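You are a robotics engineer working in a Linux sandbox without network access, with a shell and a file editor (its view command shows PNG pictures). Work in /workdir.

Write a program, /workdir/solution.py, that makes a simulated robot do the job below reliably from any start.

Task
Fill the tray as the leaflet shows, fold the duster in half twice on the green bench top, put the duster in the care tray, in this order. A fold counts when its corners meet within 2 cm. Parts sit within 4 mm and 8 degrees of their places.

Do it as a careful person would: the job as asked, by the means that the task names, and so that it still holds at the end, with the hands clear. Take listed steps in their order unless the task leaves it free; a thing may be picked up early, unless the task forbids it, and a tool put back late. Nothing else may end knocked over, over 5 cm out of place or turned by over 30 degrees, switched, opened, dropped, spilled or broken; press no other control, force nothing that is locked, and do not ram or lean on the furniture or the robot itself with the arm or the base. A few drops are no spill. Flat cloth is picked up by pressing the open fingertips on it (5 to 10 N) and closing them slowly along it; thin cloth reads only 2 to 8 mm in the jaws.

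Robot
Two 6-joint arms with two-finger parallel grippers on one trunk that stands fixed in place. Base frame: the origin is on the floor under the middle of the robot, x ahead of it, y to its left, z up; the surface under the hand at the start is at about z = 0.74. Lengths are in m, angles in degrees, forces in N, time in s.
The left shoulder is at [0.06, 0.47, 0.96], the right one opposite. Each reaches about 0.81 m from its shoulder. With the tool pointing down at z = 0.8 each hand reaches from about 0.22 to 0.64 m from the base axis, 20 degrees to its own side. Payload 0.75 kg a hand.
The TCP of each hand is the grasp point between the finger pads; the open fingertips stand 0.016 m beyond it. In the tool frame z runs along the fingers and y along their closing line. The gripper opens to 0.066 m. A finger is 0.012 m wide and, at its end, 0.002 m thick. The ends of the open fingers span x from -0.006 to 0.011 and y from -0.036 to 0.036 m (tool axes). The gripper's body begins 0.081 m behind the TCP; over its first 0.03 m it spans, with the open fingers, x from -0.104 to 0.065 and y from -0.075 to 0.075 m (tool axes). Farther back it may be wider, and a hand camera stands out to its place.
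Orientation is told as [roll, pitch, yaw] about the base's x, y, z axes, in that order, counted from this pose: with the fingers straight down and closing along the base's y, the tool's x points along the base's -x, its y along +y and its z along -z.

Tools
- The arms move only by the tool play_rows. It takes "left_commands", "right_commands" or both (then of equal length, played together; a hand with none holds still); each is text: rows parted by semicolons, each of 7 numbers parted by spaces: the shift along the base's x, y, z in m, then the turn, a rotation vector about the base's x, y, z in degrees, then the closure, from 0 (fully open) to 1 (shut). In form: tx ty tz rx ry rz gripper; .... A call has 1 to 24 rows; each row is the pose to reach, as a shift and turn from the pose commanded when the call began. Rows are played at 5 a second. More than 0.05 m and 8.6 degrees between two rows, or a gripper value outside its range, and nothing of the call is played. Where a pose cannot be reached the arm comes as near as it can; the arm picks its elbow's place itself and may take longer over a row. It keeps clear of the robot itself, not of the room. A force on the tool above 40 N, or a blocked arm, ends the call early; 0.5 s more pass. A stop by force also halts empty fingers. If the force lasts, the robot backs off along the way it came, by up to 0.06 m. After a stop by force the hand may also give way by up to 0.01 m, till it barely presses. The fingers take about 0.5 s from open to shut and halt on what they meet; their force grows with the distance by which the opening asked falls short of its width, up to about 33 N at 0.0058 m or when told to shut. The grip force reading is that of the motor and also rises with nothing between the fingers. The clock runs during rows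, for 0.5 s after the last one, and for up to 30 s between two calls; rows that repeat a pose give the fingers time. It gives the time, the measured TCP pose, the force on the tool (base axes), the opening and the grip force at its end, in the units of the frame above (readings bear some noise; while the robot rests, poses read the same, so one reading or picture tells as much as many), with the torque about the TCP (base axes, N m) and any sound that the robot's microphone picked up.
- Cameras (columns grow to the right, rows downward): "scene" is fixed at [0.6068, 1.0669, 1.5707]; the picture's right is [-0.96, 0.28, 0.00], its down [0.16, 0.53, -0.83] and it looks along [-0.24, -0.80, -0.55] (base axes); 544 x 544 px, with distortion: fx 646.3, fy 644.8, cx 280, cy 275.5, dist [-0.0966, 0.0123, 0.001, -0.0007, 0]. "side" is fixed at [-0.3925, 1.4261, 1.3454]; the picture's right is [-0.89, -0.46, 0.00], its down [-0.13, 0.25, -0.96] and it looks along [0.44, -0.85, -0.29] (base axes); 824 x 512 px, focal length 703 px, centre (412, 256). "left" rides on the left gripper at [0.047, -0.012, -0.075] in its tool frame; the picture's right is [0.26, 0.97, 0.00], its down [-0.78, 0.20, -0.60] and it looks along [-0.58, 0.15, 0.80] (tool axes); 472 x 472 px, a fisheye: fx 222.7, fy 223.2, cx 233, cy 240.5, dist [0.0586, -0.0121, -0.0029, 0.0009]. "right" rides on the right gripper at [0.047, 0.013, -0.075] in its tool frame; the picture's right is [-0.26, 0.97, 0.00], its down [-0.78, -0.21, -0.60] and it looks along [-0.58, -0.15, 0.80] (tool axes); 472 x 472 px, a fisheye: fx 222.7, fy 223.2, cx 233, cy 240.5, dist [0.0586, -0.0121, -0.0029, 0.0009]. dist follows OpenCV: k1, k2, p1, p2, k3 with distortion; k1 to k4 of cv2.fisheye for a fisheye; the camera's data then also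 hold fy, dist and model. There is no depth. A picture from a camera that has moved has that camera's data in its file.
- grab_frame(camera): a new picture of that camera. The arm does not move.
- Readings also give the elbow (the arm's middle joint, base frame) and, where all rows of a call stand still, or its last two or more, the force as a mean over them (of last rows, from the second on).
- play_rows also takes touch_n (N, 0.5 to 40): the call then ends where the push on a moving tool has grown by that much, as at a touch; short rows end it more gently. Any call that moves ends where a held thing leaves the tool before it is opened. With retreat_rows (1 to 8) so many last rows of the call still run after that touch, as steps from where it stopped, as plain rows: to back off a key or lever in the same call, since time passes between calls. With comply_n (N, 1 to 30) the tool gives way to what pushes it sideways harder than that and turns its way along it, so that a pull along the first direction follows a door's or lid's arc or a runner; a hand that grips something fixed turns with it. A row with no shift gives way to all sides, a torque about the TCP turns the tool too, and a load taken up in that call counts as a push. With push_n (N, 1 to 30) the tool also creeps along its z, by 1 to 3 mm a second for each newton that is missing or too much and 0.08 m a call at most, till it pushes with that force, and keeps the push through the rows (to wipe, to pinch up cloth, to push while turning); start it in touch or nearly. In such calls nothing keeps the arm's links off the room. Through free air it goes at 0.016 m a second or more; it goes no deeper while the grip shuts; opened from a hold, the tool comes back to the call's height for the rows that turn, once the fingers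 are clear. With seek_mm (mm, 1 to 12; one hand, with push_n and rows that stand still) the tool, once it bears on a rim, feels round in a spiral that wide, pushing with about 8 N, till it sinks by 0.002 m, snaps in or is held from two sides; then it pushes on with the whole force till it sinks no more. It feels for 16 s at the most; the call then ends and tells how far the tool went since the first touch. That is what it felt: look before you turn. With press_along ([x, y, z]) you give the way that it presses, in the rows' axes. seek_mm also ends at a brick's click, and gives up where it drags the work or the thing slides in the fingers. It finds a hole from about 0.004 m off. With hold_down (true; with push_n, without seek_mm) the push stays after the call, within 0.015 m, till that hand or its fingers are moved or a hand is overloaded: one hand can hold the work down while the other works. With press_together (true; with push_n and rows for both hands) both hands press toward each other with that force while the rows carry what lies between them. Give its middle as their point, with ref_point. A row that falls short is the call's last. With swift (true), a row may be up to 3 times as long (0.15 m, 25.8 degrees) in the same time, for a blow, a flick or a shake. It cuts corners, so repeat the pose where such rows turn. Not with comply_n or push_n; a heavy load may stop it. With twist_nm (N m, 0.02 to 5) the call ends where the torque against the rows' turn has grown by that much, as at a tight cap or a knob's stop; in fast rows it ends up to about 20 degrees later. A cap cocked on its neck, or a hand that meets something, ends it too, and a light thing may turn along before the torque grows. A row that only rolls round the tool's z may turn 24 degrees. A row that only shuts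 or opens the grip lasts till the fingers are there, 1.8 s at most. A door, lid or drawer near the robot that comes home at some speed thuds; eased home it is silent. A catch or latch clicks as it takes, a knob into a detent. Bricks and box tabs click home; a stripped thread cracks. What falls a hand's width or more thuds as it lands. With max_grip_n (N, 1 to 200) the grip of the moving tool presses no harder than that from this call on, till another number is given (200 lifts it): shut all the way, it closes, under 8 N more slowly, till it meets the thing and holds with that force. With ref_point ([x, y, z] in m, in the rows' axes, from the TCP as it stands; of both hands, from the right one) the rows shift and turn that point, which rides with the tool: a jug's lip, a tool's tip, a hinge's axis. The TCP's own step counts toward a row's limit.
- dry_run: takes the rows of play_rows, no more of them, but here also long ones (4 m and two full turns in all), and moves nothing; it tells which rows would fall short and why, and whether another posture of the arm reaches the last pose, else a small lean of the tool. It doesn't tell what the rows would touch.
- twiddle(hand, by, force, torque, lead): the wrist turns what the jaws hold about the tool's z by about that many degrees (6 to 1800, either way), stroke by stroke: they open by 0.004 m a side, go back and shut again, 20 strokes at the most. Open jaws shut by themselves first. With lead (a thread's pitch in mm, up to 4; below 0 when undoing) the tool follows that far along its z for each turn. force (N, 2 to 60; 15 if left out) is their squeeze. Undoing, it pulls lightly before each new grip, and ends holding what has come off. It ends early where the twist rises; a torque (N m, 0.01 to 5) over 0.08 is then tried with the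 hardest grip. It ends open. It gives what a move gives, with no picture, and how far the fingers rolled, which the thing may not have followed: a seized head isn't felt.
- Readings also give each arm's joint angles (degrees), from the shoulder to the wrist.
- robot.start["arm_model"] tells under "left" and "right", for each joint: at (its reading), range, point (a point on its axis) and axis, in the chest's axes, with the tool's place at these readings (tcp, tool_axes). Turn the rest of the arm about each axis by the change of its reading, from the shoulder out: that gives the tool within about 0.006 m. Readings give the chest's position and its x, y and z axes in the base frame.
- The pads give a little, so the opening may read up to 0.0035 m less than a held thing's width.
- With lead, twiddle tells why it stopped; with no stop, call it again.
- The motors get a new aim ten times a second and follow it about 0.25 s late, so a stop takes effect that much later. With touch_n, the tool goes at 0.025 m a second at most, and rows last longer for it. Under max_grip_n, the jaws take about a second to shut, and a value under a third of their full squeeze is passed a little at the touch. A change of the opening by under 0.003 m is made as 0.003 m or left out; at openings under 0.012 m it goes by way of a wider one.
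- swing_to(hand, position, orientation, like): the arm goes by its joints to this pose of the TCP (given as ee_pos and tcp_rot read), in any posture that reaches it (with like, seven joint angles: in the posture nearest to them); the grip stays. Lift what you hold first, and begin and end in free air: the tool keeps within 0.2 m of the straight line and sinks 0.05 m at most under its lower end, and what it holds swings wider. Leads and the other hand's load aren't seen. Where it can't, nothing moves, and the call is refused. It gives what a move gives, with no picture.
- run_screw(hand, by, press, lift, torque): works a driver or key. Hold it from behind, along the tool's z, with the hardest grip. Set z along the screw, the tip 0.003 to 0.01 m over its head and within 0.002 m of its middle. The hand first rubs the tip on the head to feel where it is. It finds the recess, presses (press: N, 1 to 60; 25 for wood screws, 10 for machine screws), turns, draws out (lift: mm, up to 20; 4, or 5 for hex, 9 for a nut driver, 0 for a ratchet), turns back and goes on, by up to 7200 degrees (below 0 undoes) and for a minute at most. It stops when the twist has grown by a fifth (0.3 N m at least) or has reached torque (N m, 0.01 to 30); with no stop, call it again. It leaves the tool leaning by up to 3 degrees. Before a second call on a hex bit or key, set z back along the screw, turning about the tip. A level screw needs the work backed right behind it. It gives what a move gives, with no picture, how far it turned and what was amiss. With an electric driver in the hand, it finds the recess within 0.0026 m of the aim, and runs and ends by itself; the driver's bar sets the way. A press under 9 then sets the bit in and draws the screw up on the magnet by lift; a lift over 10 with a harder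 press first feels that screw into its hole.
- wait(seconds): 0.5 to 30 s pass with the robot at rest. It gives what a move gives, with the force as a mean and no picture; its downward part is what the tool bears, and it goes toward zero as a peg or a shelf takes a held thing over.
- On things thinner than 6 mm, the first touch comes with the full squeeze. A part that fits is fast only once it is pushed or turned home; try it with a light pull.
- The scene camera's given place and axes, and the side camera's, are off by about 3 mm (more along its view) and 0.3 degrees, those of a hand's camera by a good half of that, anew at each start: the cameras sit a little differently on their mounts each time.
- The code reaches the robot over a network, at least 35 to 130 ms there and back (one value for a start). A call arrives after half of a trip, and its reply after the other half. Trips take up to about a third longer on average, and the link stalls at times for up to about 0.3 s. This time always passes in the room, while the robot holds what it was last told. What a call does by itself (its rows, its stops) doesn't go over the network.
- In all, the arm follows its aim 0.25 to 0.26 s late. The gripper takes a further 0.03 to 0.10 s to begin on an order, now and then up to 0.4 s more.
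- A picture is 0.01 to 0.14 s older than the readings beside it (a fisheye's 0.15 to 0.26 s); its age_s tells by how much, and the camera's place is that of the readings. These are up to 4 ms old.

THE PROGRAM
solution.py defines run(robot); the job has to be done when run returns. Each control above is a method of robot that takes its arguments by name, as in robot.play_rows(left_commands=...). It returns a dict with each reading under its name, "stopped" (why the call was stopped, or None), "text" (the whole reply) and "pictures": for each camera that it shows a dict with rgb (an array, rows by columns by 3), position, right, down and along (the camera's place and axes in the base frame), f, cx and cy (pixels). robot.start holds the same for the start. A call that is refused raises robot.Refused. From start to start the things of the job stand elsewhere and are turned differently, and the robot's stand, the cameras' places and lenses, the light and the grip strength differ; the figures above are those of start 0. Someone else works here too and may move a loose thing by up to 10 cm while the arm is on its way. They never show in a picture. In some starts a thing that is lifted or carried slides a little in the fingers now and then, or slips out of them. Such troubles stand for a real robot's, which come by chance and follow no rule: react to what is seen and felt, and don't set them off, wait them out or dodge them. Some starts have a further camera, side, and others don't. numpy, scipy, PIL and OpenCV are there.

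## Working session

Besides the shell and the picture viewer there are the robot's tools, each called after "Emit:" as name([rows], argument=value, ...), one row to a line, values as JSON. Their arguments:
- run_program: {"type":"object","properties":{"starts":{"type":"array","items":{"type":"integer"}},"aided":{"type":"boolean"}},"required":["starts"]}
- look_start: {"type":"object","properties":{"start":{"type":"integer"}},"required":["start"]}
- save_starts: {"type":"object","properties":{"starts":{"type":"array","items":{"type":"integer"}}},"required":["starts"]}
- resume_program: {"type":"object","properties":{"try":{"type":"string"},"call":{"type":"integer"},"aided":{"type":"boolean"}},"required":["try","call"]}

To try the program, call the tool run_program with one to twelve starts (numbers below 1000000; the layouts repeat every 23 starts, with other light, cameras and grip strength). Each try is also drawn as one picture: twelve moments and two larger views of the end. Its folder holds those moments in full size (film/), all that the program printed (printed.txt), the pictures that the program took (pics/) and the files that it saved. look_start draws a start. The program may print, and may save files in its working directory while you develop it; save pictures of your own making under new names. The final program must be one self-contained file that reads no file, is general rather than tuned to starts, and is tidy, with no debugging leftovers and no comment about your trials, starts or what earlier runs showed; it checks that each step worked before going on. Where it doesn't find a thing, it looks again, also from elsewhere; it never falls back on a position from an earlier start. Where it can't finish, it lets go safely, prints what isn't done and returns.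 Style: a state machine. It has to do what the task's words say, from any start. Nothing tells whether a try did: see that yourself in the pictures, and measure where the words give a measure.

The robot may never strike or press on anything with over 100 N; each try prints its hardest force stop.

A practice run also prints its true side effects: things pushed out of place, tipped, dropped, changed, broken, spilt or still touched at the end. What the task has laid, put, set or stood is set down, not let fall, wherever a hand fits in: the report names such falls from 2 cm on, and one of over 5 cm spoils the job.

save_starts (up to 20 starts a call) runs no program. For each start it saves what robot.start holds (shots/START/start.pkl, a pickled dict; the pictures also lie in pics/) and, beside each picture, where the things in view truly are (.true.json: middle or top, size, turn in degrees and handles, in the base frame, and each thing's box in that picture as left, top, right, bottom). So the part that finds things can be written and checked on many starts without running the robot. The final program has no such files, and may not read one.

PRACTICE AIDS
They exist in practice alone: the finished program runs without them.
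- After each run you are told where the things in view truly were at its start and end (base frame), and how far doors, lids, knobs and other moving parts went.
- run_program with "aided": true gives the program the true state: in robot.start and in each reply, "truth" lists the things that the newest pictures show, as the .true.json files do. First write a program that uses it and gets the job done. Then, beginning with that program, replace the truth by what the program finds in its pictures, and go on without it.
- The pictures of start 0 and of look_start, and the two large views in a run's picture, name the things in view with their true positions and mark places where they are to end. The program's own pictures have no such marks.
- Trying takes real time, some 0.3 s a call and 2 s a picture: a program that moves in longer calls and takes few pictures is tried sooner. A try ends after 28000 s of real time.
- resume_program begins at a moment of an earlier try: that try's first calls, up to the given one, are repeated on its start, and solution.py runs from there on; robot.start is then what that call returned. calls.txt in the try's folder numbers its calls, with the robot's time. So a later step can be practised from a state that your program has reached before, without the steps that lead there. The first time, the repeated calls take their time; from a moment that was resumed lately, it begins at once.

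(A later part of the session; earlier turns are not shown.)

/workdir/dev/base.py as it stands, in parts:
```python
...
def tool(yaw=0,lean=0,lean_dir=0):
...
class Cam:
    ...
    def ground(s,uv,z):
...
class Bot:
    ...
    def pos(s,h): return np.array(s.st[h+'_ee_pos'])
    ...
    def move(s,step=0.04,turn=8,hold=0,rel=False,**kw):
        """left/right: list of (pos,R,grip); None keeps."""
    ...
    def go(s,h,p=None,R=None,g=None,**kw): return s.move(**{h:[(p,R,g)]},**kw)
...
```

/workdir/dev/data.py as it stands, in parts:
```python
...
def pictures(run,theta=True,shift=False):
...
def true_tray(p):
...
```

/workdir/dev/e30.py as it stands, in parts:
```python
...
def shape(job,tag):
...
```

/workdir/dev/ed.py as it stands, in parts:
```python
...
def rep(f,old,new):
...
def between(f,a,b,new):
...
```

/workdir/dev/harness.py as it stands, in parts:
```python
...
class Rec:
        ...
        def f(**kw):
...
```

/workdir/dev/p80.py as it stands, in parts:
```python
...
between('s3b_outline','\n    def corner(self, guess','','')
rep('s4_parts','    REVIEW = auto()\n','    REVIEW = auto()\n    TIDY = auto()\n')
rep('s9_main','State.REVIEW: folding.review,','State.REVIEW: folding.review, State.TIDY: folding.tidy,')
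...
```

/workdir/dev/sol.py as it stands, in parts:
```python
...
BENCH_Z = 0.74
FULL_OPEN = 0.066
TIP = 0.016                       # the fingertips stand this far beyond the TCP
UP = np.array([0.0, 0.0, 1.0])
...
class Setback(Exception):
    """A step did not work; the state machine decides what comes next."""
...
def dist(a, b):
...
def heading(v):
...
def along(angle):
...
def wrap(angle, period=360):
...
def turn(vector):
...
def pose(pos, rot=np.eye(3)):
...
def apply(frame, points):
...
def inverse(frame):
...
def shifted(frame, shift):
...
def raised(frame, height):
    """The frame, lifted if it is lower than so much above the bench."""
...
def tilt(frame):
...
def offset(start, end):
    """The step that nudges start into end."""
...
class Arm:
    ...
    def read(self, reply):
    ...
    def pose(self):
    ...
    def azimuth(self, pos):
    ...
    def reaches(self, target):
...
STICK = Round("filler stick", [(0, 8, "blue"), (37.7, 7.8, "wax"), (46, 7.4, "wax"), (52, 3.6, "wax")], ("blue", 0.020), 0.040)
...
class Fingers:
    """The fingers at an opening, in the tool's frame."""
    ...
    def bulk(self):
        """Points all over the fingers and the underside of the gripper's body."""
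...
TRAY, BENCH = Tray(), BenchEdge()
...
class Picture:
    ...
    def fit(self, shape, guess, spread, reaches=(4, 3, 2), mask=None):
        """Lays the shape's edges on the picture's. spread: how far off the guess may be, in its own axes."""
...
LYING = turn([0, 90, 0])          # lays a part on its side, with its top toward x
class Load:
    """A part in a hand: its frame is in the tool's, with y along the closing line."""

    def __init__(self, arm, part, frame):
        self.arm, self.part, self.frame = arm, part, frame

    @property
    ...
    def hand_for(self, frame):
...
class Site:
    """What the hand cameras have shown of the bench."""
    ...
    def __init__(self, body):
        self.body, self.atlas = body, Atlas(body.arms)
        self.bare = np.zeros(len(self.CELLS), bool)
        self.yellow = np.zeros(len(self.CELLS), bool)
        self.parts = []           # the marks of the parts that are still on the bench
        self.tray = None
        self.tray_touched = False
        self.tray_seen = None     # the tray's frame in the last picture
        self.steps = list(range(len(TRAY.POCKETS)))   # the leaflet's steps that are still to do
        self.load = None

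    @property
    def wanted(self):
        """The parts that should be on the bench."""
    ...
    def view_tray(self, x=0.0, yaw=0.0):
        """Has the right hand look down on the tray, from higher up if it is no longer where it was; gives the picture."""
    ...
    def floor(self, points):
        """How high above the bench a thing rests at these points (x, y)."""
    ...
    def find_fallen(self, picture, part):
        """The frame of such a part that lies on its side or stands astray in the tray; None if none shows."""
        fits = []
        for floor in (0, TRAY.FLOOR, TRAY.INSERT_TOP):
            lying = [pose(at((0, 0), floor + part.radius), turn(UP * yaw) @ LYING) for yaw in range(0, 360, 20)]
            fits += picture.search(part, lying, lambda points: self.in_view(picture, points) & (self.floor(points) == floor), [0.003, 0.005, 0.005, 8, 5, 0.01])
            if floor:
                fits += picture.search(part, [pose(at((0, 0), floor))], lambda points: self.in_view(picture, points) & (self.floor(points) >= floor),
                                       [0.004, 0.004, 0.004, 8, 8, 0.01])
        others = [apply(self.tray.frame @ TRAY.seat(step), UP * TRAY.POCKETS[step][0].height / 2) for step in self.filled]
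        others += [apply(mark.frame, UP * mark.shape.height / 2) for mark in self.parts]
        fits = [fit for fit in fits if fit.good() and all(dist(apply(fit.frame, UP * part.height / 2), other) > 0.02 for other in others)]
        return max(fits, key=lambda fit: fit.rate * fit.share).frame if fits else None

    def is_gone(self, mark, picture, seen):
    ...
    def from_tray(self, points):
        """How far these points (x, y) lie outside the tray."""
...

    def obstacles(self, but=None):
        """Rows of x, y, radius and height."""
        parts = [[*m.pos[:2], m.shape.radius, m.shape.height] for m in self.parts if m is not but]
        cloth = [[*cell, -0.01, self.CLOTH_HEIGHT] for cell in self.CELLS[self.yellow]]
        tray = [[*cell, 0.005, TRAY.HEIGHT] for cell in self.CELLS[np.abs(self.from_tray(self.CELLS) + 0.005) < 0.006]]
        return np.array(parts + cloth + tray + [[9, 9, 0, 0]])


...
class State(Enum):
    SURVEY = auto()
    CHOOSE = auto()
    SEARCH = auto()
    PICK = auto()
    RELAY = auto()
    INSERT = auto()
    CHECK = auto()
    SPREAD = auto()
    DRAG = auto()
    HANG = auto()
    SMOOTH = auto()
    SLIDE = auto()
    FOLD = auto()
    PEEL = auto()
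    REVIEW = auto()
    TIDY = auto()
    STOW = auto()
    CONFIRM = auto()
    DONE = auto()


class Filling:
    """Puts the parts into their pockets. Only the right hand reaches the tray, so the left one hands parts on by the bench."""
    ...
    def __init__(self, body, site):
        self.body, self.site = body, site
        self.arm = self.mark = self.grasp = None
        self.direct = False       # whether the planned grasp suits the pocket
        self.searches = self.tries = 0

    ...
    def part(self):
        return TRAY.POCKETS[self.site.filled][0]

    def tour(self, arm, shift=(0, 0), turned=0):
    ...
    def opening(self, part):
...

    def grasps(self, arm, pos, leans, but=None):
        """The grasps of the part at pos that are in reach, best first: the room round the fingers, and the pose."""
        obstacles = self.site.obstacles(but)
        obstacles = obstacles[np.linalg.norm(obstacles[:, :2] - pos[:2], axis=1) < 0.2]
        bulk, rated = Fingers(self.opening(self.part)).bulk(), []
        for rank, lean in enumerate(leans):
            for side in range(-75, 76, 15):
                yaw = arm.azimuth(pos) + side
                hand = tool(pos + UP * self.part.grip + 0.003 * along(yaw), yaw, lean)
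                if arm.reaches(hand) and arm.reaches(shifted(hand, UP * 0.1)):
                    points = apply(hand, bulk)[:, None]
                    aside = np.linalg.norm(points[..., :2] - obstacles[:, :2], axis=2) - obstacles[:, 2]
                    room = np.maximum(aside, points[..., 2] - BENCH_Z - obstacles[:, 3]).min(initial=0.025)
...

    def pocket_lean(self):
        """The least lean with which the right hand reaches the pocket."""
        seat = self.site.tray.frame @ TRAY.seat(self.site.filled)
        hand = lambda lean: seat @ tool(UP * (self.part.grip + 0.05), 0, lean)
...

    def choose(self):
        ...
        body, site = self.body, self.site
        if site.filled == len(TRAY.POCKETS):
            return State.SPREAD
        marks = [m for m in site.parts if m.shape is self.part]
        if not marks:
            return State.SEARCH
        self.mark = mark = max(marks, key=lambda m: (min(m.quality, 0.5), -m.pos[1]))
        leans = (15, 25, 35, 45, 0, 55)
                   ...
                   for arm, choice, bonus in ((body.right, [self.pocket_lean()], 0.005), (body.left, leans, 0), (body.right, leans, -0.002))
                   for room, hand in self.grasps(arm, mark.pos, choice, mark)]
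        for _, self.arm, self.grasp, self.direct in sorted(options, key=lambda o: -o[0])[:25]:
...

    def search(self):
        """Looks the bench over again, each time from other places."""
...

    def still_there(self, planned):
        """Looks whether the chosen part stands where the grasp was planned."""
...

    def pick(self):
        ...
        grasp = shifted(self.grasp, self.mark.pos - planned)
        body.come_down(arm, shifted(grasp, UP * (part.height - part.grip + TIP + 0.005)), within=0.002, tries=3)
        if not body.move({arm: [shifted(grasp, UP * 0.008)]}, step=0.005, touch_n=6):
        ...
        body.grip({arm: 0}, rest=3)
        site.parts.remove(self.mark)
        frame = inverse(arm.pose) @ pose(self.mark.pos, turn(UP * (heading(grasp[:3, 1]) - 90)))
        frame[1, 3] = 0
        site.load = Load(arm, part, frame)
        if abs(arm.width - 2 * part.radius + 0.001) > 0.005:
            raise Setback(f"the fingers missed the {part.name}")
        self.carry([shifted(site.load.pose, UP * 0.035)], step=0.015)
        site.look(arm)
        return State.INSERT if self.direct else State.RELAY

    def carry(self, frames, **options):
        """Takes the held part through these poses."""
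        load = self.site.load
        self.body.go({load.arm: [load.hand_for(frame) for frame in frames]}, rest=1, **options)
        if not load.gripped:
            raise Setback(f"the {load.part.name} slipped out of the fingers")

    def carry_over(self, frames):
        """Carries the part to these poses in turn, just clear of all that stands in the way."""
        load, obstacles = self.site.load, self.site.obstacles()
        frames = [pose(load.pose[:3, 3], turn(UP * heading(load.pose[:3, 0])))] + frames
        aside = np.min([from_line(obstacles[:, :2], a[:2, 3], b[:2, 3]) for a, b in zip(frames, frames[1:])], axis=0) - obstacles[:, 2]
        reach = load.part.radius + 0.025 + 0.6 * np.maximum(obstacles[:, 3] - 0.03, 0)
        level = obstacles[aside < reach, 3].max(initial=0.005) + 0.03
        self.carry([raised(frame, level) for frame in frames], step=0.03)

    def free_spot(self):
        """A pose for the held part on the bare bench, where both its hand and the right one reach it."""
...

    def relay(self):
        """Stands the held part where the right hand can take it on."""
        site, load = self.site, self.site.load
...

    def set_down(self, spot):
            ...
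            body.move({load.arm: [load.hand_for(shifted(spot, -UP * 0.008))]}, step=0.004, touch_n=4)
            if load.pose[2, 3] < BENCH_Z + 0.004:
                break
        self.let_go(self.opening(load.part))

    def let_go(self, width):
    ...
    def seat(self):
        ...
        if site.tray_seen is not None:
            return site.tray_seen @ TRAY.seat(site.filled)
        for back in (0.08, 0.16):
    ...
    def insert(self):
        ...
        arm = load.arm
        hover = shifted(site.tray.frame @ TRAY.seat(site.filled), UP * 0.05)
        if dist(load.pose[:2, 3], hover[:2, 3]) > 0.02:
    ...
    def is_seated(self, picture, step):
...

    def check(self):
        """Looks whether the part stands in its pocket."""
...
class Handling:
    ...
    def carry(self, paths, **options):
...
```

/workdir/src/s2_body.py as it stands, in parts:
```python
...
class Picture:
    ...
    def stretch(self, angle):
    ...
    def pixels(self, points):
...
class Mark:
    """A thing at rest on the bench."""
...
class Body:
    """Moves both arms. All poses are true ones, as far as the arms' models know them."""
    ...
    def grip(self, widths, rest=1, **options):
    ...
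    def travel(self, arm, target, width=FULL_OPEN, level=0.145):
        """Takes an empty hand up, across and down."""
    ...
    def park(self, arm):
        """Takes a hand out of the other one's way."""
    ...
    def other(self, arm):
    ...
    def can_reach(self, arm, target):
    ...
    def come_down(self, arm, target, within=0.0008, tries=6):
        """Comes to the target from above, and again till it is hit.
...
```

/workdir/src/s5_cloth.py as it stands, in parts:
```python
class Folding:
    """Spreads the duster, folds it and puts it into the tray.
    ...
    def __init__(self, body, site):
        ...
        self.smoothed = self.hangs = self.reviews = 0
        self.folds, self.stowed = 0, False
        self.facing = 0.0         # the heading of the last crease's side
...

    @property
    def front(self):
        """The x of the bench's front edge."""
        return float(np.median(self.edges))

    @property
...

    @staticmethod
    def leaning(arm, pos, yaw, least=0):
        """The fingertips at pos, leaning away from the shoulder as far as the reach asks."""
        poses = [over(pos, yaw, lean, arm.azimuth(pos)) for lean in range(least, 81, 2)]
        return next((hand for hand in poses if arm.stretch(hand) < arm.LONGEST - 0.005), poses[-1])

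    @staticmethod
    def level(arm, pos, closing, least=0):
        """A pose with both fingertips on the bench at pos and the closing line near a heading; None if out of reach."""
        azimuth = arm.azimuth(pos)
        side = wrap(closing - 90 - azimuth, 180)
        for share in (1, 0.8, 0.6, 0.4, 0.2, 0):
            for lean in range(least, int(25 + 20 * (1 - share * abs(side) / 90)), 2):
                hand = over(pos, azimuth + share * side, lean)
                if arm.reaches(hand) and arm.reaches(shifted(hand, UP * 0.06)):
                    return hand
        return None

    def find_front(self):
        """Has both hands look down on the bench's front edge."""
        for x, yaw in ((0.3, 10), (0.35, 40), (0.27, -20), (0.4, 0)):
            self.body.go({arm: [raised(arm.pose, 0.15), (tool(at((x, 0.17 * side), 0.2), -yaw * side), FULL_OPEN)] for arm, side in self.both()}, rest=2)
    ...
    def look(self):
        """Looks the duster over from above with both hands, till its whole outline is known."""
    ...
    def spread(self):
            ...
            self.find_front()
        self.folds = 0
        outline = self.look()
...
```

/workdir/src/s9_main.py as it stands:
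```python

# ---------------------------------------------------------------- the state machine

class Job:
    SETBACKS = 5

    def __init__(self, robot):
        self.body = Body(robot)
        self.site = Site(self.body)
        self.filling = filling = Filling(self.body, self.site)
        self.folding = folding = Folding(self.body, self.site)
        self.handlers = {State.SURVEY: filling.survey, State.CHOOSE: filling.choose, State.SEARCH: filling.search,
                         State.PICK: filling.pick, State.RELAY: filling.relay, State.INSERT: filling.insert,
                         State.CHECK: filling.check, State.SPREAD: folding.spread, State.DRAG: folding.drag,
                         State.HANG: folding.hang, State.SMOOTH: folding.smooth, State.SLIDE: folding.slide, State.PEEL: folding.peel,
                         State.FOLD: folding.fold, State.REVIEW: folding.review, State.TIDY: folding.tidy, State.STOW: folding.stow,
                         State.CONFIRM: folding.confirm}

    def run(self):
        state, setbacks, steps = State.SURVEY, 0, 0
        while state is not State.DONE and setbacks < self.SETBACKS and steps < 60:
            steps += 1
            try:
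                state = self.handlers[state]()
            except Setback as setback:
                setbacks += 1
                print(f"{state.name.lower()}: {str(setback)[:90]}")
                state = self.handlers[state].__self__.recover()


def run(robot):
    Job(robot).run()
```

```bash
cd /workdir/dev; cat > p86.py <<'E'
from ed import *
rep('s4_parts','    SEARCH = auto()\n','    SEARCH = auto()\n    RETRIEVE = auto()\n')
rep('s4_parts','    CHECK = auto()\n','    CHECK = auto()\n    INSPECT = auto()\n    REGROUP = auto()\n')
rep('s4_parts','    TIDY = auto()\n','')
rep('s4_parts','    CONFIRM = auto()\n','    CONFIRM = auto()\n    UNPACK = auto()\n    RECOVER = auto()\n')
rep('s4_parts','self.arm = self.mark = self.grasp = None\n','self.arm, self.mark, self.grasp = body.left, None, None\n        self.fallen = None        # the frame of a part that is to be retrieved\n')
rep('s4_parts','''        return TRAY.POCKETS[self.site.filled][0]
''','''        return TRAY.POCKETS[self.site.steps[0]][0]

    @property
    def missing(self):
        """Whether fewer parts of the next kind are known to stand on the bench than the leaflet asks for."""
        return sum(mark.shape is self.part for mark in self.site.parts) < self.site.wanted.count(self.part)
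''')
between('s4_parts','    def grasps(','    def pocket_lean','''    @staticmethod
    def room(hand, opening, obstacles):
        """How far the open gripper keeps from the obstacles, up to an ample distance."""
        near = obstacles[np.linalg.norm(obstacles[:, :2] - hand[:2, 3], axis=1) < 0.2]
        points = apply(hand, Fingers(opening).bulk())[:, None]
        aside = np.linalg.norm(points[..., :2] - near[:, :2], axis=2) - near[:, 2]
        return np.maximum(aside, points[..., 2] - BENCH_Z - near[:, 3]).min(initial=0.025)

    def grasps(self, arm, pos, leans, obstacles):
        """The grasps of the part that stands at pos, as far as in reach, best first: the room round the fingers, and the pose."""
        rated = []
        for rank, lean in enumerate(leans):
            for side in range(-75, 76, 15):
                yaw = arm.azimuth(pos) + side
                hand = tool(pos + UP * self.part.grip + 0.003 * along(yaw), yaw, lean)
                if arm.reaches(hand) and arm.reaches(shifted(hand, UP * 0.1)):
                    room = self.room(hand, self.opening(self.part), obstacles)
                    rated.append((room - 0.00006 * abs(side) - 0.003 * rank, room, hand))
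        return [r[1:] for r in sorted(rated, key=lambda r: -r[0])]

''')
rep('s4_parts','seat = self.site.tray.frame @ TRAY.seat(self.site.filled)','seat = self.site.tray.frame @ TRAY.seat(self.site.steps[0])')
rep('s4_parts','''        if site.filled == len(TRAY.POCKETS):
            return State.SPREAD
        marks = [m for m in site.parts if m.shape is self.part]
        if not marks:
            return State.SEARCH
        self.mark = mark = max(marks, key''','''        if not site.steps:
            return State.CONFIRM if site.stowed else State.INSPECT
        if self.missing:
            return State.SEARCH
        self.mark = mark = max((m for m in site.parts if m.shape is self.part), key''')
rep('s4_parts','self.grasps(arm, mark.pos, choice, mark)]','self.grasps(arm, mark.pos, choice, site.obstacles(mark))]')
between('s4_parts','    def search(self)','    def still_there','''    def views(self, sign):
        """Pictures of the bench and the tray, first by the hand that worked last."""
        body, site = self.body, self.site
        yield site.look(self.arm)[0]
        for arm in (self.arm, body.other(self.arm)):
            if arm is body.right:
                body.park(body.left)
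                yield site.view_tray(0.04, 20 * sign)
                yield site.view_tray(-0.06, -20 * sign)
            for _ in self.tour(arm, (0.02 * sign, 0.04 * sign), 20 * sign):
                yield site.look(arm)[0]

    def search(self):
        """Looks for a missing part, each time from other places; it may have fallen over or into the tray."""
        self.searches += 1
        seat = self.site.tray.frame @ TRAY.seat(self.site.steps[0])
        for picture in self.views((-1) ** self.searches):
            if not self.missing:
                return State.CHOOSE
            self.fallen = self.site.find_fallen(picture, self.part)
            if self.fallen is not None:
                seated = dist(self.fallen[:2, 3], seat[:2, 3]) < 0.006 and tilt(self.fallen) < 45
                return State.CHECK if seated and self.searches % 2 else State.RETRIEVE
        raise Setback(f"the {self.part.name} was not found")

    def fallen_grasps(self, frame):
        """The grasps of a fallen part, best first: hand, pose, the width between the jaws, and whether it can be stood up from there.

        To stand it up, the fingers slant toward its foot; otherwise it is first taken to a better place."""
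        part, obstacles, options = self.part, self.site.obstacles(seated=True), []
        top, breadth = heading(frame[:3, 2]), 2 * part.radius
        holds = [(top + spin, lean, breadth, part.grip - 0.008) for spin in (0, 180) for lean in (0, 15, 30)]
        holds += [(top + spin, lean, part.height, part.height / 2) for spin in (90, -90) for lean in (0, 15) if part.height < FULL_OPEN - 0.01]
        holds += [(top, -35, breadth, part.grip - 0.006)] * bool(self.site.from_tray(frame[None, :2, 3])[0] > 0)
        for arm in self.body.arms:
            if tilt(frame) < 45:
                options += [(room, arm, hand, breadth, True) for room, hand in self.grasps(arm, frame[:3, 3], (15, 25, 35, 45), obstacles)[:3]]
                continue
            for yaw, lean, width, height in holds:
                hand = tool(apply(frame, UP * height) + 0.003 * along(yaw), yaw, lean)
                hand = hand @ pose(-UP * max(0.0, TIP + (0.002 - part.radius) / np.cos(np.radians(lean))))
                if abs(wrap(yaw - arm.azimuth(hand[:3, 3]))) < (150 if lean < 0 else 100) and arm.reaches(hand) and arm.reaches(shifted(hand, UP * 0.08)):
                    room = self.room(hand, min(FULL_OPEN, width + 0.022), obstacles)
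                    merit = 0.02 * (lean < 0 and room > 0.006) - 0.004 * (width != breadth) - 0.00005 * abs(lean)
                    options.append((min(room, 0.012) + merit, arm, hand, width, lean < 0))
        return [option[1:] for option in sorted(options, key=lambda option: -option[0])]

    def retrieve(self):
        """Picks up a fallen part."""
        body, site, part = self.body, self.site, self.part
        for _ in range(4):
            planned = self.fallen
            for self.arm, grasp, width, stands in self.fallen_grasps(planned):
                body.park(body.other(self.arm))
                above = tool(grasp[:3, 3] + UP * 0.15, self.arm.azimuth(grasp[:3, 3]), 10)
                body.travel(self.arm, above)
                if body.can_reach(self.arm, grasp):
                    break
            else:
                raise Setback(f"the {part.name} is out of reach")
            body.travel(self.arm, raised(grasp, 0.1), level=0.1)
            self.fallen = site.find_fallen(site.look(self.arm)[0], part)
            if self.fallen is None:
                return State.CHOOSE
            miss = offset(planned, self.fallen)
            if dist(miss[:3], 0) < 0.012 and dist(miss[3:], 0) < 15:
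                grasp = self.fallen @ inverse(planned) @ grasp
                body.go({self.arm: [(shifted(grasp, UP * 0.06), min(FULL_OPEN, width + 0.022))]}, step=0.02)
                self.seize(grasp, self.fallen, width, 0.02 + part.radius + (part.height - part.grip) * (tilt(planned) < 45))
                site.load.lying, self.direct = not stands, False
                self.carry([shifted(site.load.pose, UP * 0.05)], step=0.015)
                return State.RELAY
        raise Setback(f"the {part.name} does not keep still")

''')
between('s4_parts','        body.come_down(arm, shifted(grasp, UP * (part.height - part.grip + TIP + 0.005))','    def carry(self','''        site.parts.remove(self.mark)
        self.seize(grasp, pose(self.mark.pos), 2 * part.radius, part.height - part.grip + TIP + 0.005)
        self.carry([shifted(site.load.pose, UP * 0.035)], step=0.015)
        site.look(arm)
        return State.INSERT if self.direct else State.RELAY

    def seize(self, grasp, frame, width, clearance):
        """Comes down gently on the part in this frame, from so far above the grasp, and shuts the fingers on it."""
        body, arm, part = self.body, self.arm, self.part
        body.come_down(arm, shifted(grasp, UP * clearance), within=0.002, tries=3)
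        if not body.move({arm: [shifted(grasp, UP * 0.008)]}, step=0.005, touch_n=6):
            body.move({arm: [shifted(grasp, UP * 0.001)]}, step=0.004, touch_n=6)
        if tilt(frame) > 45 and arm.pos[2] > grasp[2, 3] + 0.001:
            body.move({arm: [shifted(grasp, -UP * 0.002)]}, step=0.003, touch_n=6)
        if dist(arm.pos, grasp[:3, 3]) > 0.007:
            raise Setback(f"the fingers met something at the {part.name}")
        body.grip({arm: 0}, rest=3)
        if tilt(frame) < 45:
            frame = pose(frame[:3, 3], turn(UP * (heading(grasp[:3, 1]) - 90)))
        frame = inverse(arm.pose) @ frame
        frame[1, 3] *= width == part.height
        self.site.load = Load(arm, part, frame, width)
        if abs(arm.width - width + 0.001) > 0.005:
            raise Setback(f"the fingers missed the {part.name}")

''')
rep('s4_parts','''        frames = [pose(load.pose[:3, 3], turn(UP * heading(load.pose[:3, 0])))] + frames
''','''        frames = [load.pose if tilt(load.pose) > 45 else pose(load.pose[:3, 3], turn(UP * heading(load.pose[:3, 0])))] + frames
''')
between('s4_parts','    def free_spot(','    def relay(','''    def resting(self, spot):
        """The held part's pose on the bench at a spot. One that cannot be stood up yet lies across the arm's way."""
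        load = self.site.load
        outward = load.arm.azimuth(spot)
        if not load.lying:
            return pose(spot, turn(UP * outward))
        frames = [pose(spot + UP * load.part.radius, turn(UP * (outward + side)) @ LYING) @ pose(-UP * load.part.height / 2) for side in (90, -90)]
        return max(frames, key=lambda frame: frame[:3, 2] @ load.pose[:3, 2] - 3 * load.hand_for(frame)[:3, 0] @ along(outward))

    def free_spot(self):
        """A pose for the held part on the bare bench, where its hand can leave it and it can be taken on."""
        site, load, right = self.site, self.site.load, self.body.right
        x, y = site.CELLS.T
        spots, obstacles = site.CELLS[site.bare & (x > 0.275) & (x < 0.5) & (y > -0.35) & (y < 0.2)], site.obstacles(seated=True)
        taken = np.vstack([obstacles[:, :3], np.c_[site.CELLS, 0 * x][~site.bare & (x < 0.6) & (np.abs(y + 0.07) < 0.36)]])
        room = (np.linalg.norm(spots[:, None] - taken[:, :2], axis=2) - taken[:, 2]).min(axis=1) - load.part.radius
        score = np.minimum(room, 0.06) - 0.05 * np.linalg.norm(spots - load.pose[:2, 3], axis=1)
        lean = self.pocket_lean()
        for spot in map(at, spots[[i for i in np.argsort(-score) if room[i] > 0.01]]):
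            frame = self.resting(spot)
            hand, onward = load.hand_for(frame), tool(spot + UP * (load.part.grip + 0.1), right.azimuth(spot), lean)
            if load.arm.reaches(load.hand_for(raised(frame, 0.11))) and load.arm.stretch(hand) > 0.25:
                suits = any(option[3] for option in self.fallen_grasps(frame)[:1]) if load.lying else right.stretch(onward) < right.LONGEST - 0.012
                if suits and self.room(hand, load.opening, obstacles) > 0.003:
                    return frame
        raise Setback("there is no free spot on the bench")

''')
rep('s4_parts','"""Stands the held part where the right hand can take it on."""','"""Puts the held part down where it can be taken on."""')
rep('s4_parts','''            if load.pose[2, 3] < BENCH_Z + 0.004:
                break
        self.let_go(self.opening(load.part))''','''            if load.pose[2, 3] < spot[2, 3] + 0.004:
                break
        self.let_go(load.opening)''')
rep('s4_parts','return site.tray_seen @ TRAY.seat(site.filled)','return site.tray_seen @ TRAY.seat(site.steps[0])')
rep('s4_parts','hover = shifted(site.tray.frame @ TRAY.seat(site.filled), UP * 0.05)','hover = shifted(site.tray.frame @ TRAY.seat(site.steps[0]), UP * 0.05)')
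between('s4_parts','    def check(self)',None,'''    def unseated(self, steps):
        """Looks into the pockets of these steps; gives those in which no part stands."""
        site, arm, left = self.site, self.body.right, list(steps)
        self.body.park(self.body.left)
        for step in steps:
            x, y = TRAY.POCKETS[step][1]
            for back, aside, yaw in ((0.035, 0, 0), (0.06, -0.03, 25), (0.02, 0.03, -25)):
                if step in left:
                    self.body.travel(arm, site.tray.frame @ tool([x - back, y + aside, 0.135], yaw, 10), level=0.13)
                    picture, _ = site.look(arm, hunt=True)
                    left = [other for other in left if site.tray_seen is None or not self.is_seated(picture, other)]
        return left

    def check(self):
        """Looks whether the part stands in its pocket."""
        step, self.arm = self.site.steps.pop(0), self.body.right
        if self.unseated([step]):
            self.site.steps.insert(0, step)
            raise Setback(f"the {self.part.name} does not stand in its pocket")
        return State.CHOOSE

    def inspect(self):
        """Looks whether all parts still stand in their pockets."""
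        site, self.arm = self.site, self.body.right
        site.steps = self.unseated(site.filled)
        if site.steps:
            raise Setback(f"the {self.part.name} no longer stands in its pocket")
        return State.DONE if site.stowed else State.SPREAD

    def regroup(self):
        """After a setback: goes on with a part that is still held, or clears the hands and looks again."""
        body, site, load = self.body, self.site, self.site.load
        if load and load.gripped and abs(load.arm.width - load.width) < 0.006:
            body.move({load.arm: [load.hand_for(raised(load.pose, 0.055))]}, step=0.02)
            return State.INSERT if self.direct else State.RELAY
        site.load = None
        if load and load.gripped:
            body.grip({load.arm: FULL_OPEN}, rest=2)
        for arm in body.arms:
            body.move({arm: [raised(arm.pose, 0.17), (raised(arm.pose, 0.17), FULL_OPEN)]}, step=0.025, rest=1)
        site.look(self.arm)
        return State.CHOOSE if site.tray else State.SURVEY

    def leave(self):
        """Puts down a part that is still held."""
        load = self.site.load
        if load and load.gripped:
            spot = self.free_spot()
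            self.carry_over([spot])
            self.set_down(spot)
''')
rep('s3_site','''    def __init__(self, arm, part, frame):
        self.arm, self.part, self.frame = arm, part, frame
''','''    def __init__(self, arm, part, frame, width):
        self.arm, self.part, self.frame, self.width = arm, part, frame, width
        self.opening = min(FULL_OPEN, width + 0.026)
        self.lying = False        # whether it is held so that it cannot be stood up
''')
rep('s3_site','''    @property
    def yaw(self):
        return heading(self.pose[:3, 1]) - 90

''','')
rep('s3_site','        self.load = None\n','        self.load = None\n        self.stowed = False       # whether the duster has been taken to the tray\n')
rep('s3_site','''        return max(fits, key=lambda fit: fit.rate * fit.share).frame if fits else None
''','''        if not fits:
            return None
        frame = max(fits, key=lambda fit: fit.rate * fit.share).frame
        if tilt(frame) < 45:
            return pose(frame[:3, 3])
        middle = apply(frame, UP * part.height / 2)
        middle = picture.ground(picture.pixels(middle), self.floor(middle[None, :2])[0] + part.radius)
        return pose(middle, turn(UP * heading(frame[:3, 2])) @ LYING) @ pose(-UP * part.height / 2)
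''')
rep('s3_site','''    def obstacles(self, but=None):
        """Rows of x, y, radius and height."""
        parts = [[*m.pos[:2], m.shape.radius, m.shape.height] for m in self.parts if m is not but]
''','''    def obstacles(self, but=None, seated=False):
        """Rows of x, y, radius and height; the parts in the tray count only if asked for."""
        parts = [[*m.pos[:2], m.shape.radius, m.shape.height] for m in self.parts if m is not but]
        for part, place, _, _ in [TRAY.POCKETS[step] for step in self.filled if seated]:
            parts.append([*apply(self.tray.frame, [*place, 0])[:2], part.radius, part.height + TRAY.FLOOR])
''')
s=open('../src/s5_cloth.py').read()
s=s.replace('self.folds, self.stowed = 0, False','self.folds = 0').replace('self.stowed','self.site.stowed')
s=s.replace('''        self.site.stowed = True''','''        site.stowed = True''').replace('''            self.site.stowed = False''','''            site.stowed = False''').replace('''        self.site.stowed = False''','''        site.stowed = False''')
open('../src/s5_cloth.py','w').write(s)
open('../src/s9_main.py','w').write('''

# ---------------------------------------------------------------- the state machine

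class Job:
    """Each state is a method of its name that does one step, checks it, and gives the next state."""

    SETBACKS = 12                 # the most that may happen without a part or a fold getting done
    PATIENCE = 3000               # seconds on the robot's clock

    def __init__(self, robot):
        self.body = Body(robot)
        self.site = Site(self.body)
        self.filling, self.folding = Filling(self.body, self.site), Folding(self.body, self.site)
        self.handlers = {state: getattr(worker, state.name.lower()) for state in State for worker in (self.filling, self.folding)
                         if hasattr(worker, state.name.lower())}

    def run(self):
        state, setbacks = State.SURVEY, 0
        while state is not State.DONE and setbacks < self.SETBACKS and self.body.clock < self.PATIENCE:
            try:
                last, state = state, self.handlers[state]()
                setbacks *= last not in (State.CHECK, State.FOLD)
            except (Setback, ValueError, LookupError, cv2.error) as setback:
                print(f"{state.name.lower()}: {str(setback)[:100]}")
                setbacks += 1
                state = State.REGROUP if hasattr(self.filling, state.name.lower()) else State.RECOVER
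        self.finish(state is State.DONE)

    def finish(self, done):
        """Lets go of what is held, takes the hands clear, and tells how far the job got."""
        body, site = self.body, self.site
        steps = [] if done else [self.filling.leave] if site.steps else [self.folding.recover]
        for step in steps + [lambda arm=arm: body.park(arm) for arm in body.arms]:
            try:
                step()
            except Setback as setback:
                print(f"finish: {str(setback)[:100]}")
        undone = [f"the {TRAY.POCKETS[step][0].name} is not in its pocket" for step in site.steps]
        undone += ["the duster is not folded twice"] * (self.folding.folds < 2) + ["the duster is not in the tray"] * (not site.stowed)
        print("Done." if done else "Not done: " + ("; ".join(undone) or "the last checks did not pass") + ".")


def run(robot):
    Job(robot).run()
''')
E
python p86.py; ./build.sh; cat > t54.py <<'E'
"""find_fallen on recorded pictures"""
from data import *
from base import mont,wr
import sys,time
for run,first in (('012_start7',230),('011_start0',275)):
    class B: pass
    site=None; ims=[]
    for p in pictures(run,shift=True):
        if p.i<first or p.i>first+48: continue
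        if site is None:
            b=B(); b.arms=(p.arm,p.arm); site=Site(b); site.steps=[4]
        T=[true_tray(p)]
        if T[0] is not None: site.tray=Mark(TRAY,T[0])
        if site.tray is None: continue
        t=[t for t in p.truth if t['name']=='filler stick' and t['centre'][2]<0.76]
        t0=time.time(); f=site.find_fallen(p,STICK)
        print(run,p.i,p.arm.side,(p.pos*1e3).round(),t and t[0]['centre'],None if f is None else ((apply(f,UP*0.026)*1e3).round(),round(heading(f[:3,2])),round(tilt(f))),'%.1fs'%(time.time()-t0))
E
python t54.py
```

```text
012_start7 231 left [ 263.  396. 1030.] [0.361, 0.222, 0.748] None 0.0s
012_start7 233 left [ 432.  387. 1015.] [0.361, 0.222, 0.748] None 0.1s
012_start7 235 left [ 446.  253. 1034.] [0.361, 0.222, 0.748] (array([356., 220., 748.]), -38, 90) 0.2s
012_start7 237 left [259. 204. 998.] [0.361, 0.222, 0.748] (array([357., 226., 748.]), -36, 90) 0.2s
012_start7 239 left [ 293.   90. 1026.] [0.361, 0.222, 0.748] (array([356., 227., 748.]), -35, 90) 0.2s
012_start7 241 left [ 358.   31. 1020.] [0.361, 0.222, 0.748] None 0.0s
012_start7 244 right [ 332.  -34. 1025.] [0.361, 0.222, 0.748] (array([359., 230., 748.]), -29, 90) 0.1s
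012_start7 246 right [ 265. -194. 1007.] [0.361, 0.222, 0.748] None 0.1s
012_start7 248 right [ 381. -278. 1070.] [0.361, 0.222, 0.748] None 0.1s
012_start7 250 right [ 338. -495. 1069.] [0.361, 0.222, 0.748] None 0.1s
012_start7 253 left [ 278.  456. 1059.] [0.361, 0.222, 0.748] (array([363., 215., 748.]), -38, 90) 0.3s
012_start7 256 left [ 299.  446. 1028.] [0.361, 0.222, 0.748] (array([364., 216., 748.]), -38, 90) 0.2s
012_start7 258 left [ 500.  430. 1009.] [0.361, 0.222, 0.748] None 0.1s
012_start7 260 left [ 460.  300. 1036.] [0.361, 0.222, 0.748] (array([359., 221., 748.]), -50, 90) 0.1s
012_start7 262 left [314. 256. 999.] [0.361, 0.222, 0.748] (array([358., 223., 748.]), -36, 90) 0.2s
012_start7 264 left [ 304.  148. 1026.] [0.361, 0.222, 0.748] (array([355., 225., 748.]), -36, 90) 0.3s
012_start7 266 left [ 388.   62. 1020.] [0.361, 0.222, 0.748] (array([354., 224., 748.]), -32, 90) 0.2s
012_start7 269 right [ 381.  -12. 1027.] [0.361, 0.222, 0.748] (array([359., 234., 748.]), -37, 90) 0.2s
012_start7 271 right [ 326. -141. 1000.] [0.361, 0.222, 0.748] None 0.0s
012_start7 273 right [ 417. -235. 1072.] [0.361, 0.222, 0.748] None 0.0s
012_start7 275 right [ 352. -441. 1069.] [0.361, 0.222, 0.748] None 0.0s
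012_start7 278 left [ 280.  457. 1060.] [0.361, 0.222, 0.748] (array([363., 215., 748.]), -38, 90) 0.3s
011_start0 277 left [ 265.  392. 1019.] [0.471, -0.46, 0.752] None 0.2s
011_start0 279 left [ 439.  383. 1003.] [0.471, -0.46, 0.752] None 0.2s
011_start0 281 left [ 446.  245. 1027.] [0.471, -0.46, 0.752] None 0.0s
011_start0 283 left [263. 198. 992.] [0.471, -0.46, 0.752] None 0.0s
011_start0 285 left [ 289.   81. 1020.] [0.471, -0.46, 0.752] None 0.0s
011_start0 287 left [ 360.   21. 1018.] [0.471, -0.46, 0.752] None 0.0s
011_start0 290 right [ 331.  -33. 1027.] [0.471, -0.46, 0.752] None 0.0s
011_start0 292 right [ 267. -194. 1005.] [0.471, -0.46, 0.752] None 0.1s
011_start0 294 right [ 384. -278. 1070.] [0.471, -0.46, 0.752] None 0.3s
011_start0 296 right [ 338. -495. 1064.] [0.471, -0.46, 0.752] None 0.2s
011_start0 299 right [ 338. -495. 1064.] [0.471, -0.46, 0.752] None 0.2s
011_start0 302 left [ 305.  442. 1022.] [0.471, -0.46, 0.752] None 0.2s
011_start0 304 left [ 508.  430. 1003.] [0.471, -0.46, 0.752] None 0.2s
011_start0 306 left [ 462.  294. 1028.] [0.471, -0.46, 0.752] None 0.1s
011_start0 308 left [320. 253. 990.] [0.471, -0.46, 0.752] None 0.0s
011_start0 310 left [ 307.  141. 1021.] [0.471, -0.46, 0.752] None 0.1s
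011_start0 312 left [ 394.   53. 1017.] [0.471, -0.46, 0.752] None 0.1s
011_start0 315 right [ 381.  -10. 1025.] [0.471, -0.46, 0.752] None 0.1s
011_start0 317 right [ 326. -137. 1001.] [0.471, -0.46, 0.752] None 0.0s
011_start0 319 right [ 419. -233. 1071.] [0.471, -0.46, 0.752] None 0.2s
011_start0 321 right [ 355. -438. 1068.] [0.471, -0.46, 0.752] None 0.6s
```

```bash
cd /workdir; wc -l src/*.py; cat src/s1_core.py
```

```text
   217 src/s1_core.py
   204 src/s1b_shapes.py
   459 src/s2_body.py
   186 src/s3_site.py
   131 src/s3b_outline.py
   413 src/s4_parts.py
   149 src/s4b_handling.py
   352 src/s5_cloth.py
    45 src/s9_main.py
  2156 total
from enum import Enum, auto

import cv2
import numpy as np
from scipy.spatial.transform import Rotation

BENCH_Z = 0.74
FULL_OPEN = 0.066
TIP = 0.016                       # the fingertips stand this far beyond the TCP
UP = np.array([0.0, 0.0, 1.0])
FINGERS_DOWN = np.diag([-1.0, 1.0, -1.0])


class Setback(Exception):
    """A step did not work; the state machine decides what comes next."""


# ---------------------------------------------------------------- geometry

def unit(v):
    v = np.asarray(v, float)
    return v / (np.linalg.norm(v, axis=-1, keepdims=True) + 1e-12)


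def dist(a, b):
    return float(np.linalg.norm(np.subtract(a, b)))


def heading(v):
    return float(np.degrees(np.arctan2(v[1], v[0])))


def along(angle):
    return np.array([np.cos(np.radians(angle)), np.sin(np.radians(angle)), 0.0])


def wrap(angle, period=360):
    return (angle + period / 2) % period - period / 2


def at(xy, height=0.0):
    """The point so high above the bench."""
    return np.array([xy[0], xy[1], BENCH_Z + height])


def turn(vector):
    return Rotation.from_rotvec(vector, degrees=True).as_matrix()


def turn_vector(rot):
    return Rotation.from_matrix(rot).as_rotvec(degrees=True)


def pose(pos, rot=np.eye(3)):
    frame = np.eye(4)
    frame[:3, :3], frame[:3, 3] = rot, pos
    return frame


def apply(frame, points):
    return np.asarray(points) @ frame[:3, :3].T + frame[:3, 3]


def inverse(frame):
    return pose(-frame[:3, :3].T @ frame[:3, 3], frame[:3, :3].T)


def shifted(frame, shift):
    return pose(frame[:3, 3] + shift, frame[:3, :3])


def raised(frame, height):
    """The frame, lifted if it is lower than so much above the bench."""
    return shifted(frame, UP * max(0.0, BENCH_Z + height - frame[2, 3]))


def tilt(frame):
    return float(np.degrees(np.arccos(np.clip(frame[2, 2], -1, 1))))


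def from_line(points, start, end):
    """How far these points are from a stretch of line."""
    run = np.subtract(end, start)
    share = np.clip((points - start) @ run / (run @ run + 1e-12), 0, 1)
    return np.linalg.norm(points - start - share[..., None] * run, axis=-1)


def nudged(frame, step):
    """The frame shifted (m) and turned about its own origin (degrees)."""
    return pose(frame[:3, 3] + step[:3], turn(step[3:]) @ frame[:3, :3])


def offset(start, end):
    """The step that nudges start into end."""
    return np.r_[end[:3, 3] - start[:3, 3], turn_vector(end[:3, :3] @ start[:3, :3].T)]


def tool(pos, yaw=0.0, lean=0.0, toward=None):
    """A TCP pose with the fingers down, their tips leaning toward a heading."""
    axis = along((yaw if toward is None else toward) - 90)
    return pose(pos, turn(lean * axis) @ turn(yaw * UP) @ FINGERS_DOWN)


# ---------------------------------------------------------------- the arms

class Arm:
    """Kinematics of one arm, with a model of how the true hand lies off its readings.

    The model's terms: six joint offsets, four sags under gravity, an offset of the tool and one of the shoulder."""

    JOINTS = [0, 1, 3, 4, 5, 6]
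    LONGEST = 0.582               # from shoulder to wrist, with some bend left in the elbow
    SPREAD = np.array([1.3, 1.0, 1.0, 4.0, 2.0, 2.5] + [1.2] * 4
                      + [0.003] * 3 + [0.3, 0.3, 0.5] + [0.002] * 3 + [0.3] * 3)

    def __init__(self, side, start):
        model = start["arm_model"][side]
        chest = pose(start["chest position"], np.array(start["chest axes"]).T)
        self.side = side
        self.axis = unit(np.array(model["axis"])[self.JOINTS] @ chest[:3, :3].T)
        self.point = apply(chest, np.array(model["point"])[self.JOINTS])
        self.zero = np.array(model["at"])[self.JOINTS]
        self.range = np.array(model["range"])[self.JOINTS]
        self.home = chest @ pose(model["tcp"], Rotation.from_matrix(np.array(model["tool_axes"]).T).as_matrix())
        self.shoulder = self.point[1]
        self.errors = np.zeros(len(self.SPREAD))
        self.camera_shift = np.zeros(3)
        self.bench_tone = None    # the bench's colour in this hand's camera
        self.aim_width = start[side + "_gripper_width"]
        self.read(start)

    def read(self, reply):
        side = self.side
        rot = Rotation.from_euler("xyz", reply[side + "_tcp_rot"], degrees=True).as_matrix()
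        self.reading = pose(reply[side + "_ee_pos"], rot @ FINGERS_DOWN)
        self.joints = np.array(reply[side + "_joint angles"])[self.JOINTS]
        self.width = reply[side + "_gripper_width"]
        self.force = np.array(reply[side + "_ft_force"])
        self.torque = np.array(reply[side + "_torque"])

    def chain(self, joints):
        """The TCP pose, and each joint's axis and a point on it."""
        rot, shift, axes, points = np.eye(3), np.zeros(3), [], []
        for axis, point, step in zip(self.axis, self.point, turn(self.axis * (joints - self.zero)[:, None])):
            axes.append(rot @ axis)
            points.append(rot @ point + shift)
            shift = shift + rot @ (point - step @ point)
            rot = rot @ step
        return pose(shift, rot) @ self.home, np.array(axes), np.array(points)

    @staticmethod
    def jacobian(tcp, axes, points):
        return np.vstack([np.radians(np.cross(axes, tcp[:3, 3] - points)).T, axes.T])

    def correction(self, joints):
        """The transform from read to true poses in this posture, and its slope by the model's terms."""
        tcp, axes, points = self.chain(joints)
        e = self.errors
        lever = np.einsum("ij,ij->i", np.cross(tcp[:3, 3] - points[1:5], -UP), axes[1:5])
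        true, axes, points = self.chain(joints + e[:6] + np.r_[0, e[6:10] * lever, 0])
        stand = pose(self.shoulder + e[16:19], turn(e[19:])) @ pose(-self.shoulder)
        true = stand @ true @ pose(e[10:13], turn(e[13:16]))
        by_joint = self.jacobian(true, axes, points)
        by_stand = np.eye(6)
        by_stand[:3, 3:] = np.radians(np.cross(np.eye(3), true[:3, 3] - self.shoulder)).T
        slope = np.hstack([by_joint, by_joint[:, 1:5] * lever, np.kron(np.eye(2), true[:3, :3]), by_stand])
        return true @ inverse(tcp), slope

    @property
    def pose(self):
        return self.correction(self.joints)[0] @ self.reading

    @property
    def pos(self):
        return self.pose[:3, 3]

    def solve(self, target, joints):
        """Joint angles for a read pose, found from a nearby posture."""
        for _ in range(25):
            tcp, axes, points = self.chain(joints)
            weight = np.array([200.0] * 3 + [1.0] * 3)
            miss = offset(tcp, target) * weight
            if np.abs(miss).max() < 0.02:
                break
            slope = self.jacobian(tcp, axes, points) * weight[:, None]
            step = np.linalg.solve(slope.T @ slope + 1e-3 * np.eye(6), slope.T @ miss)
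            joints = joints + step * min(1, 25 / np.abs(step).max())
        return joints

    def as_read(self, target, joints):
        """The reading at which the hand truly stands at target, and the joint angles there."""
        aim = target
        for _ in range(2):
            joints = self.solve(aim, joints)
            aim = inverse(self.correction(joints)[0]) @ target
        return aim, joints

    def azimuth(self, pos):
        return heading(np.subtract(pos[:2], self.shoulder[:2]))

    def stretch(self, target):
        """How far the wrist is from the shoulder."""
        return dist(apply(target, [0, 0, -0.2]), self.shoulder)

    def reaches(self, target):
        return self.stretch(target) < self.LONGEST

    def eased(self, target):
        """The pose, leaning outward if need be: a nearly straight arm goes astray."""
        axis = unit(np.cross(target[:3, 2], target[:3, 3] - self.shoulder))
        poses = (nudged(target, np.r_[0, 0, 0, lean * axis]) for lean in np.arange(0, 40, 0.5))
        return next((frame for frame in poses if self.stretch(frame) < self.LONGEST + 0.007), target)

    def bends_to(self, target):
        """Whether the joints get to a pose near the present one, with some of their range to spare."""
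        joints = self.as_read(target, self.joints)[1]
        return bool((np.abs(joints - self.range.mean(axis=1)) < np.ptp(self.range, axis=1) / 2 - 2).all())
```

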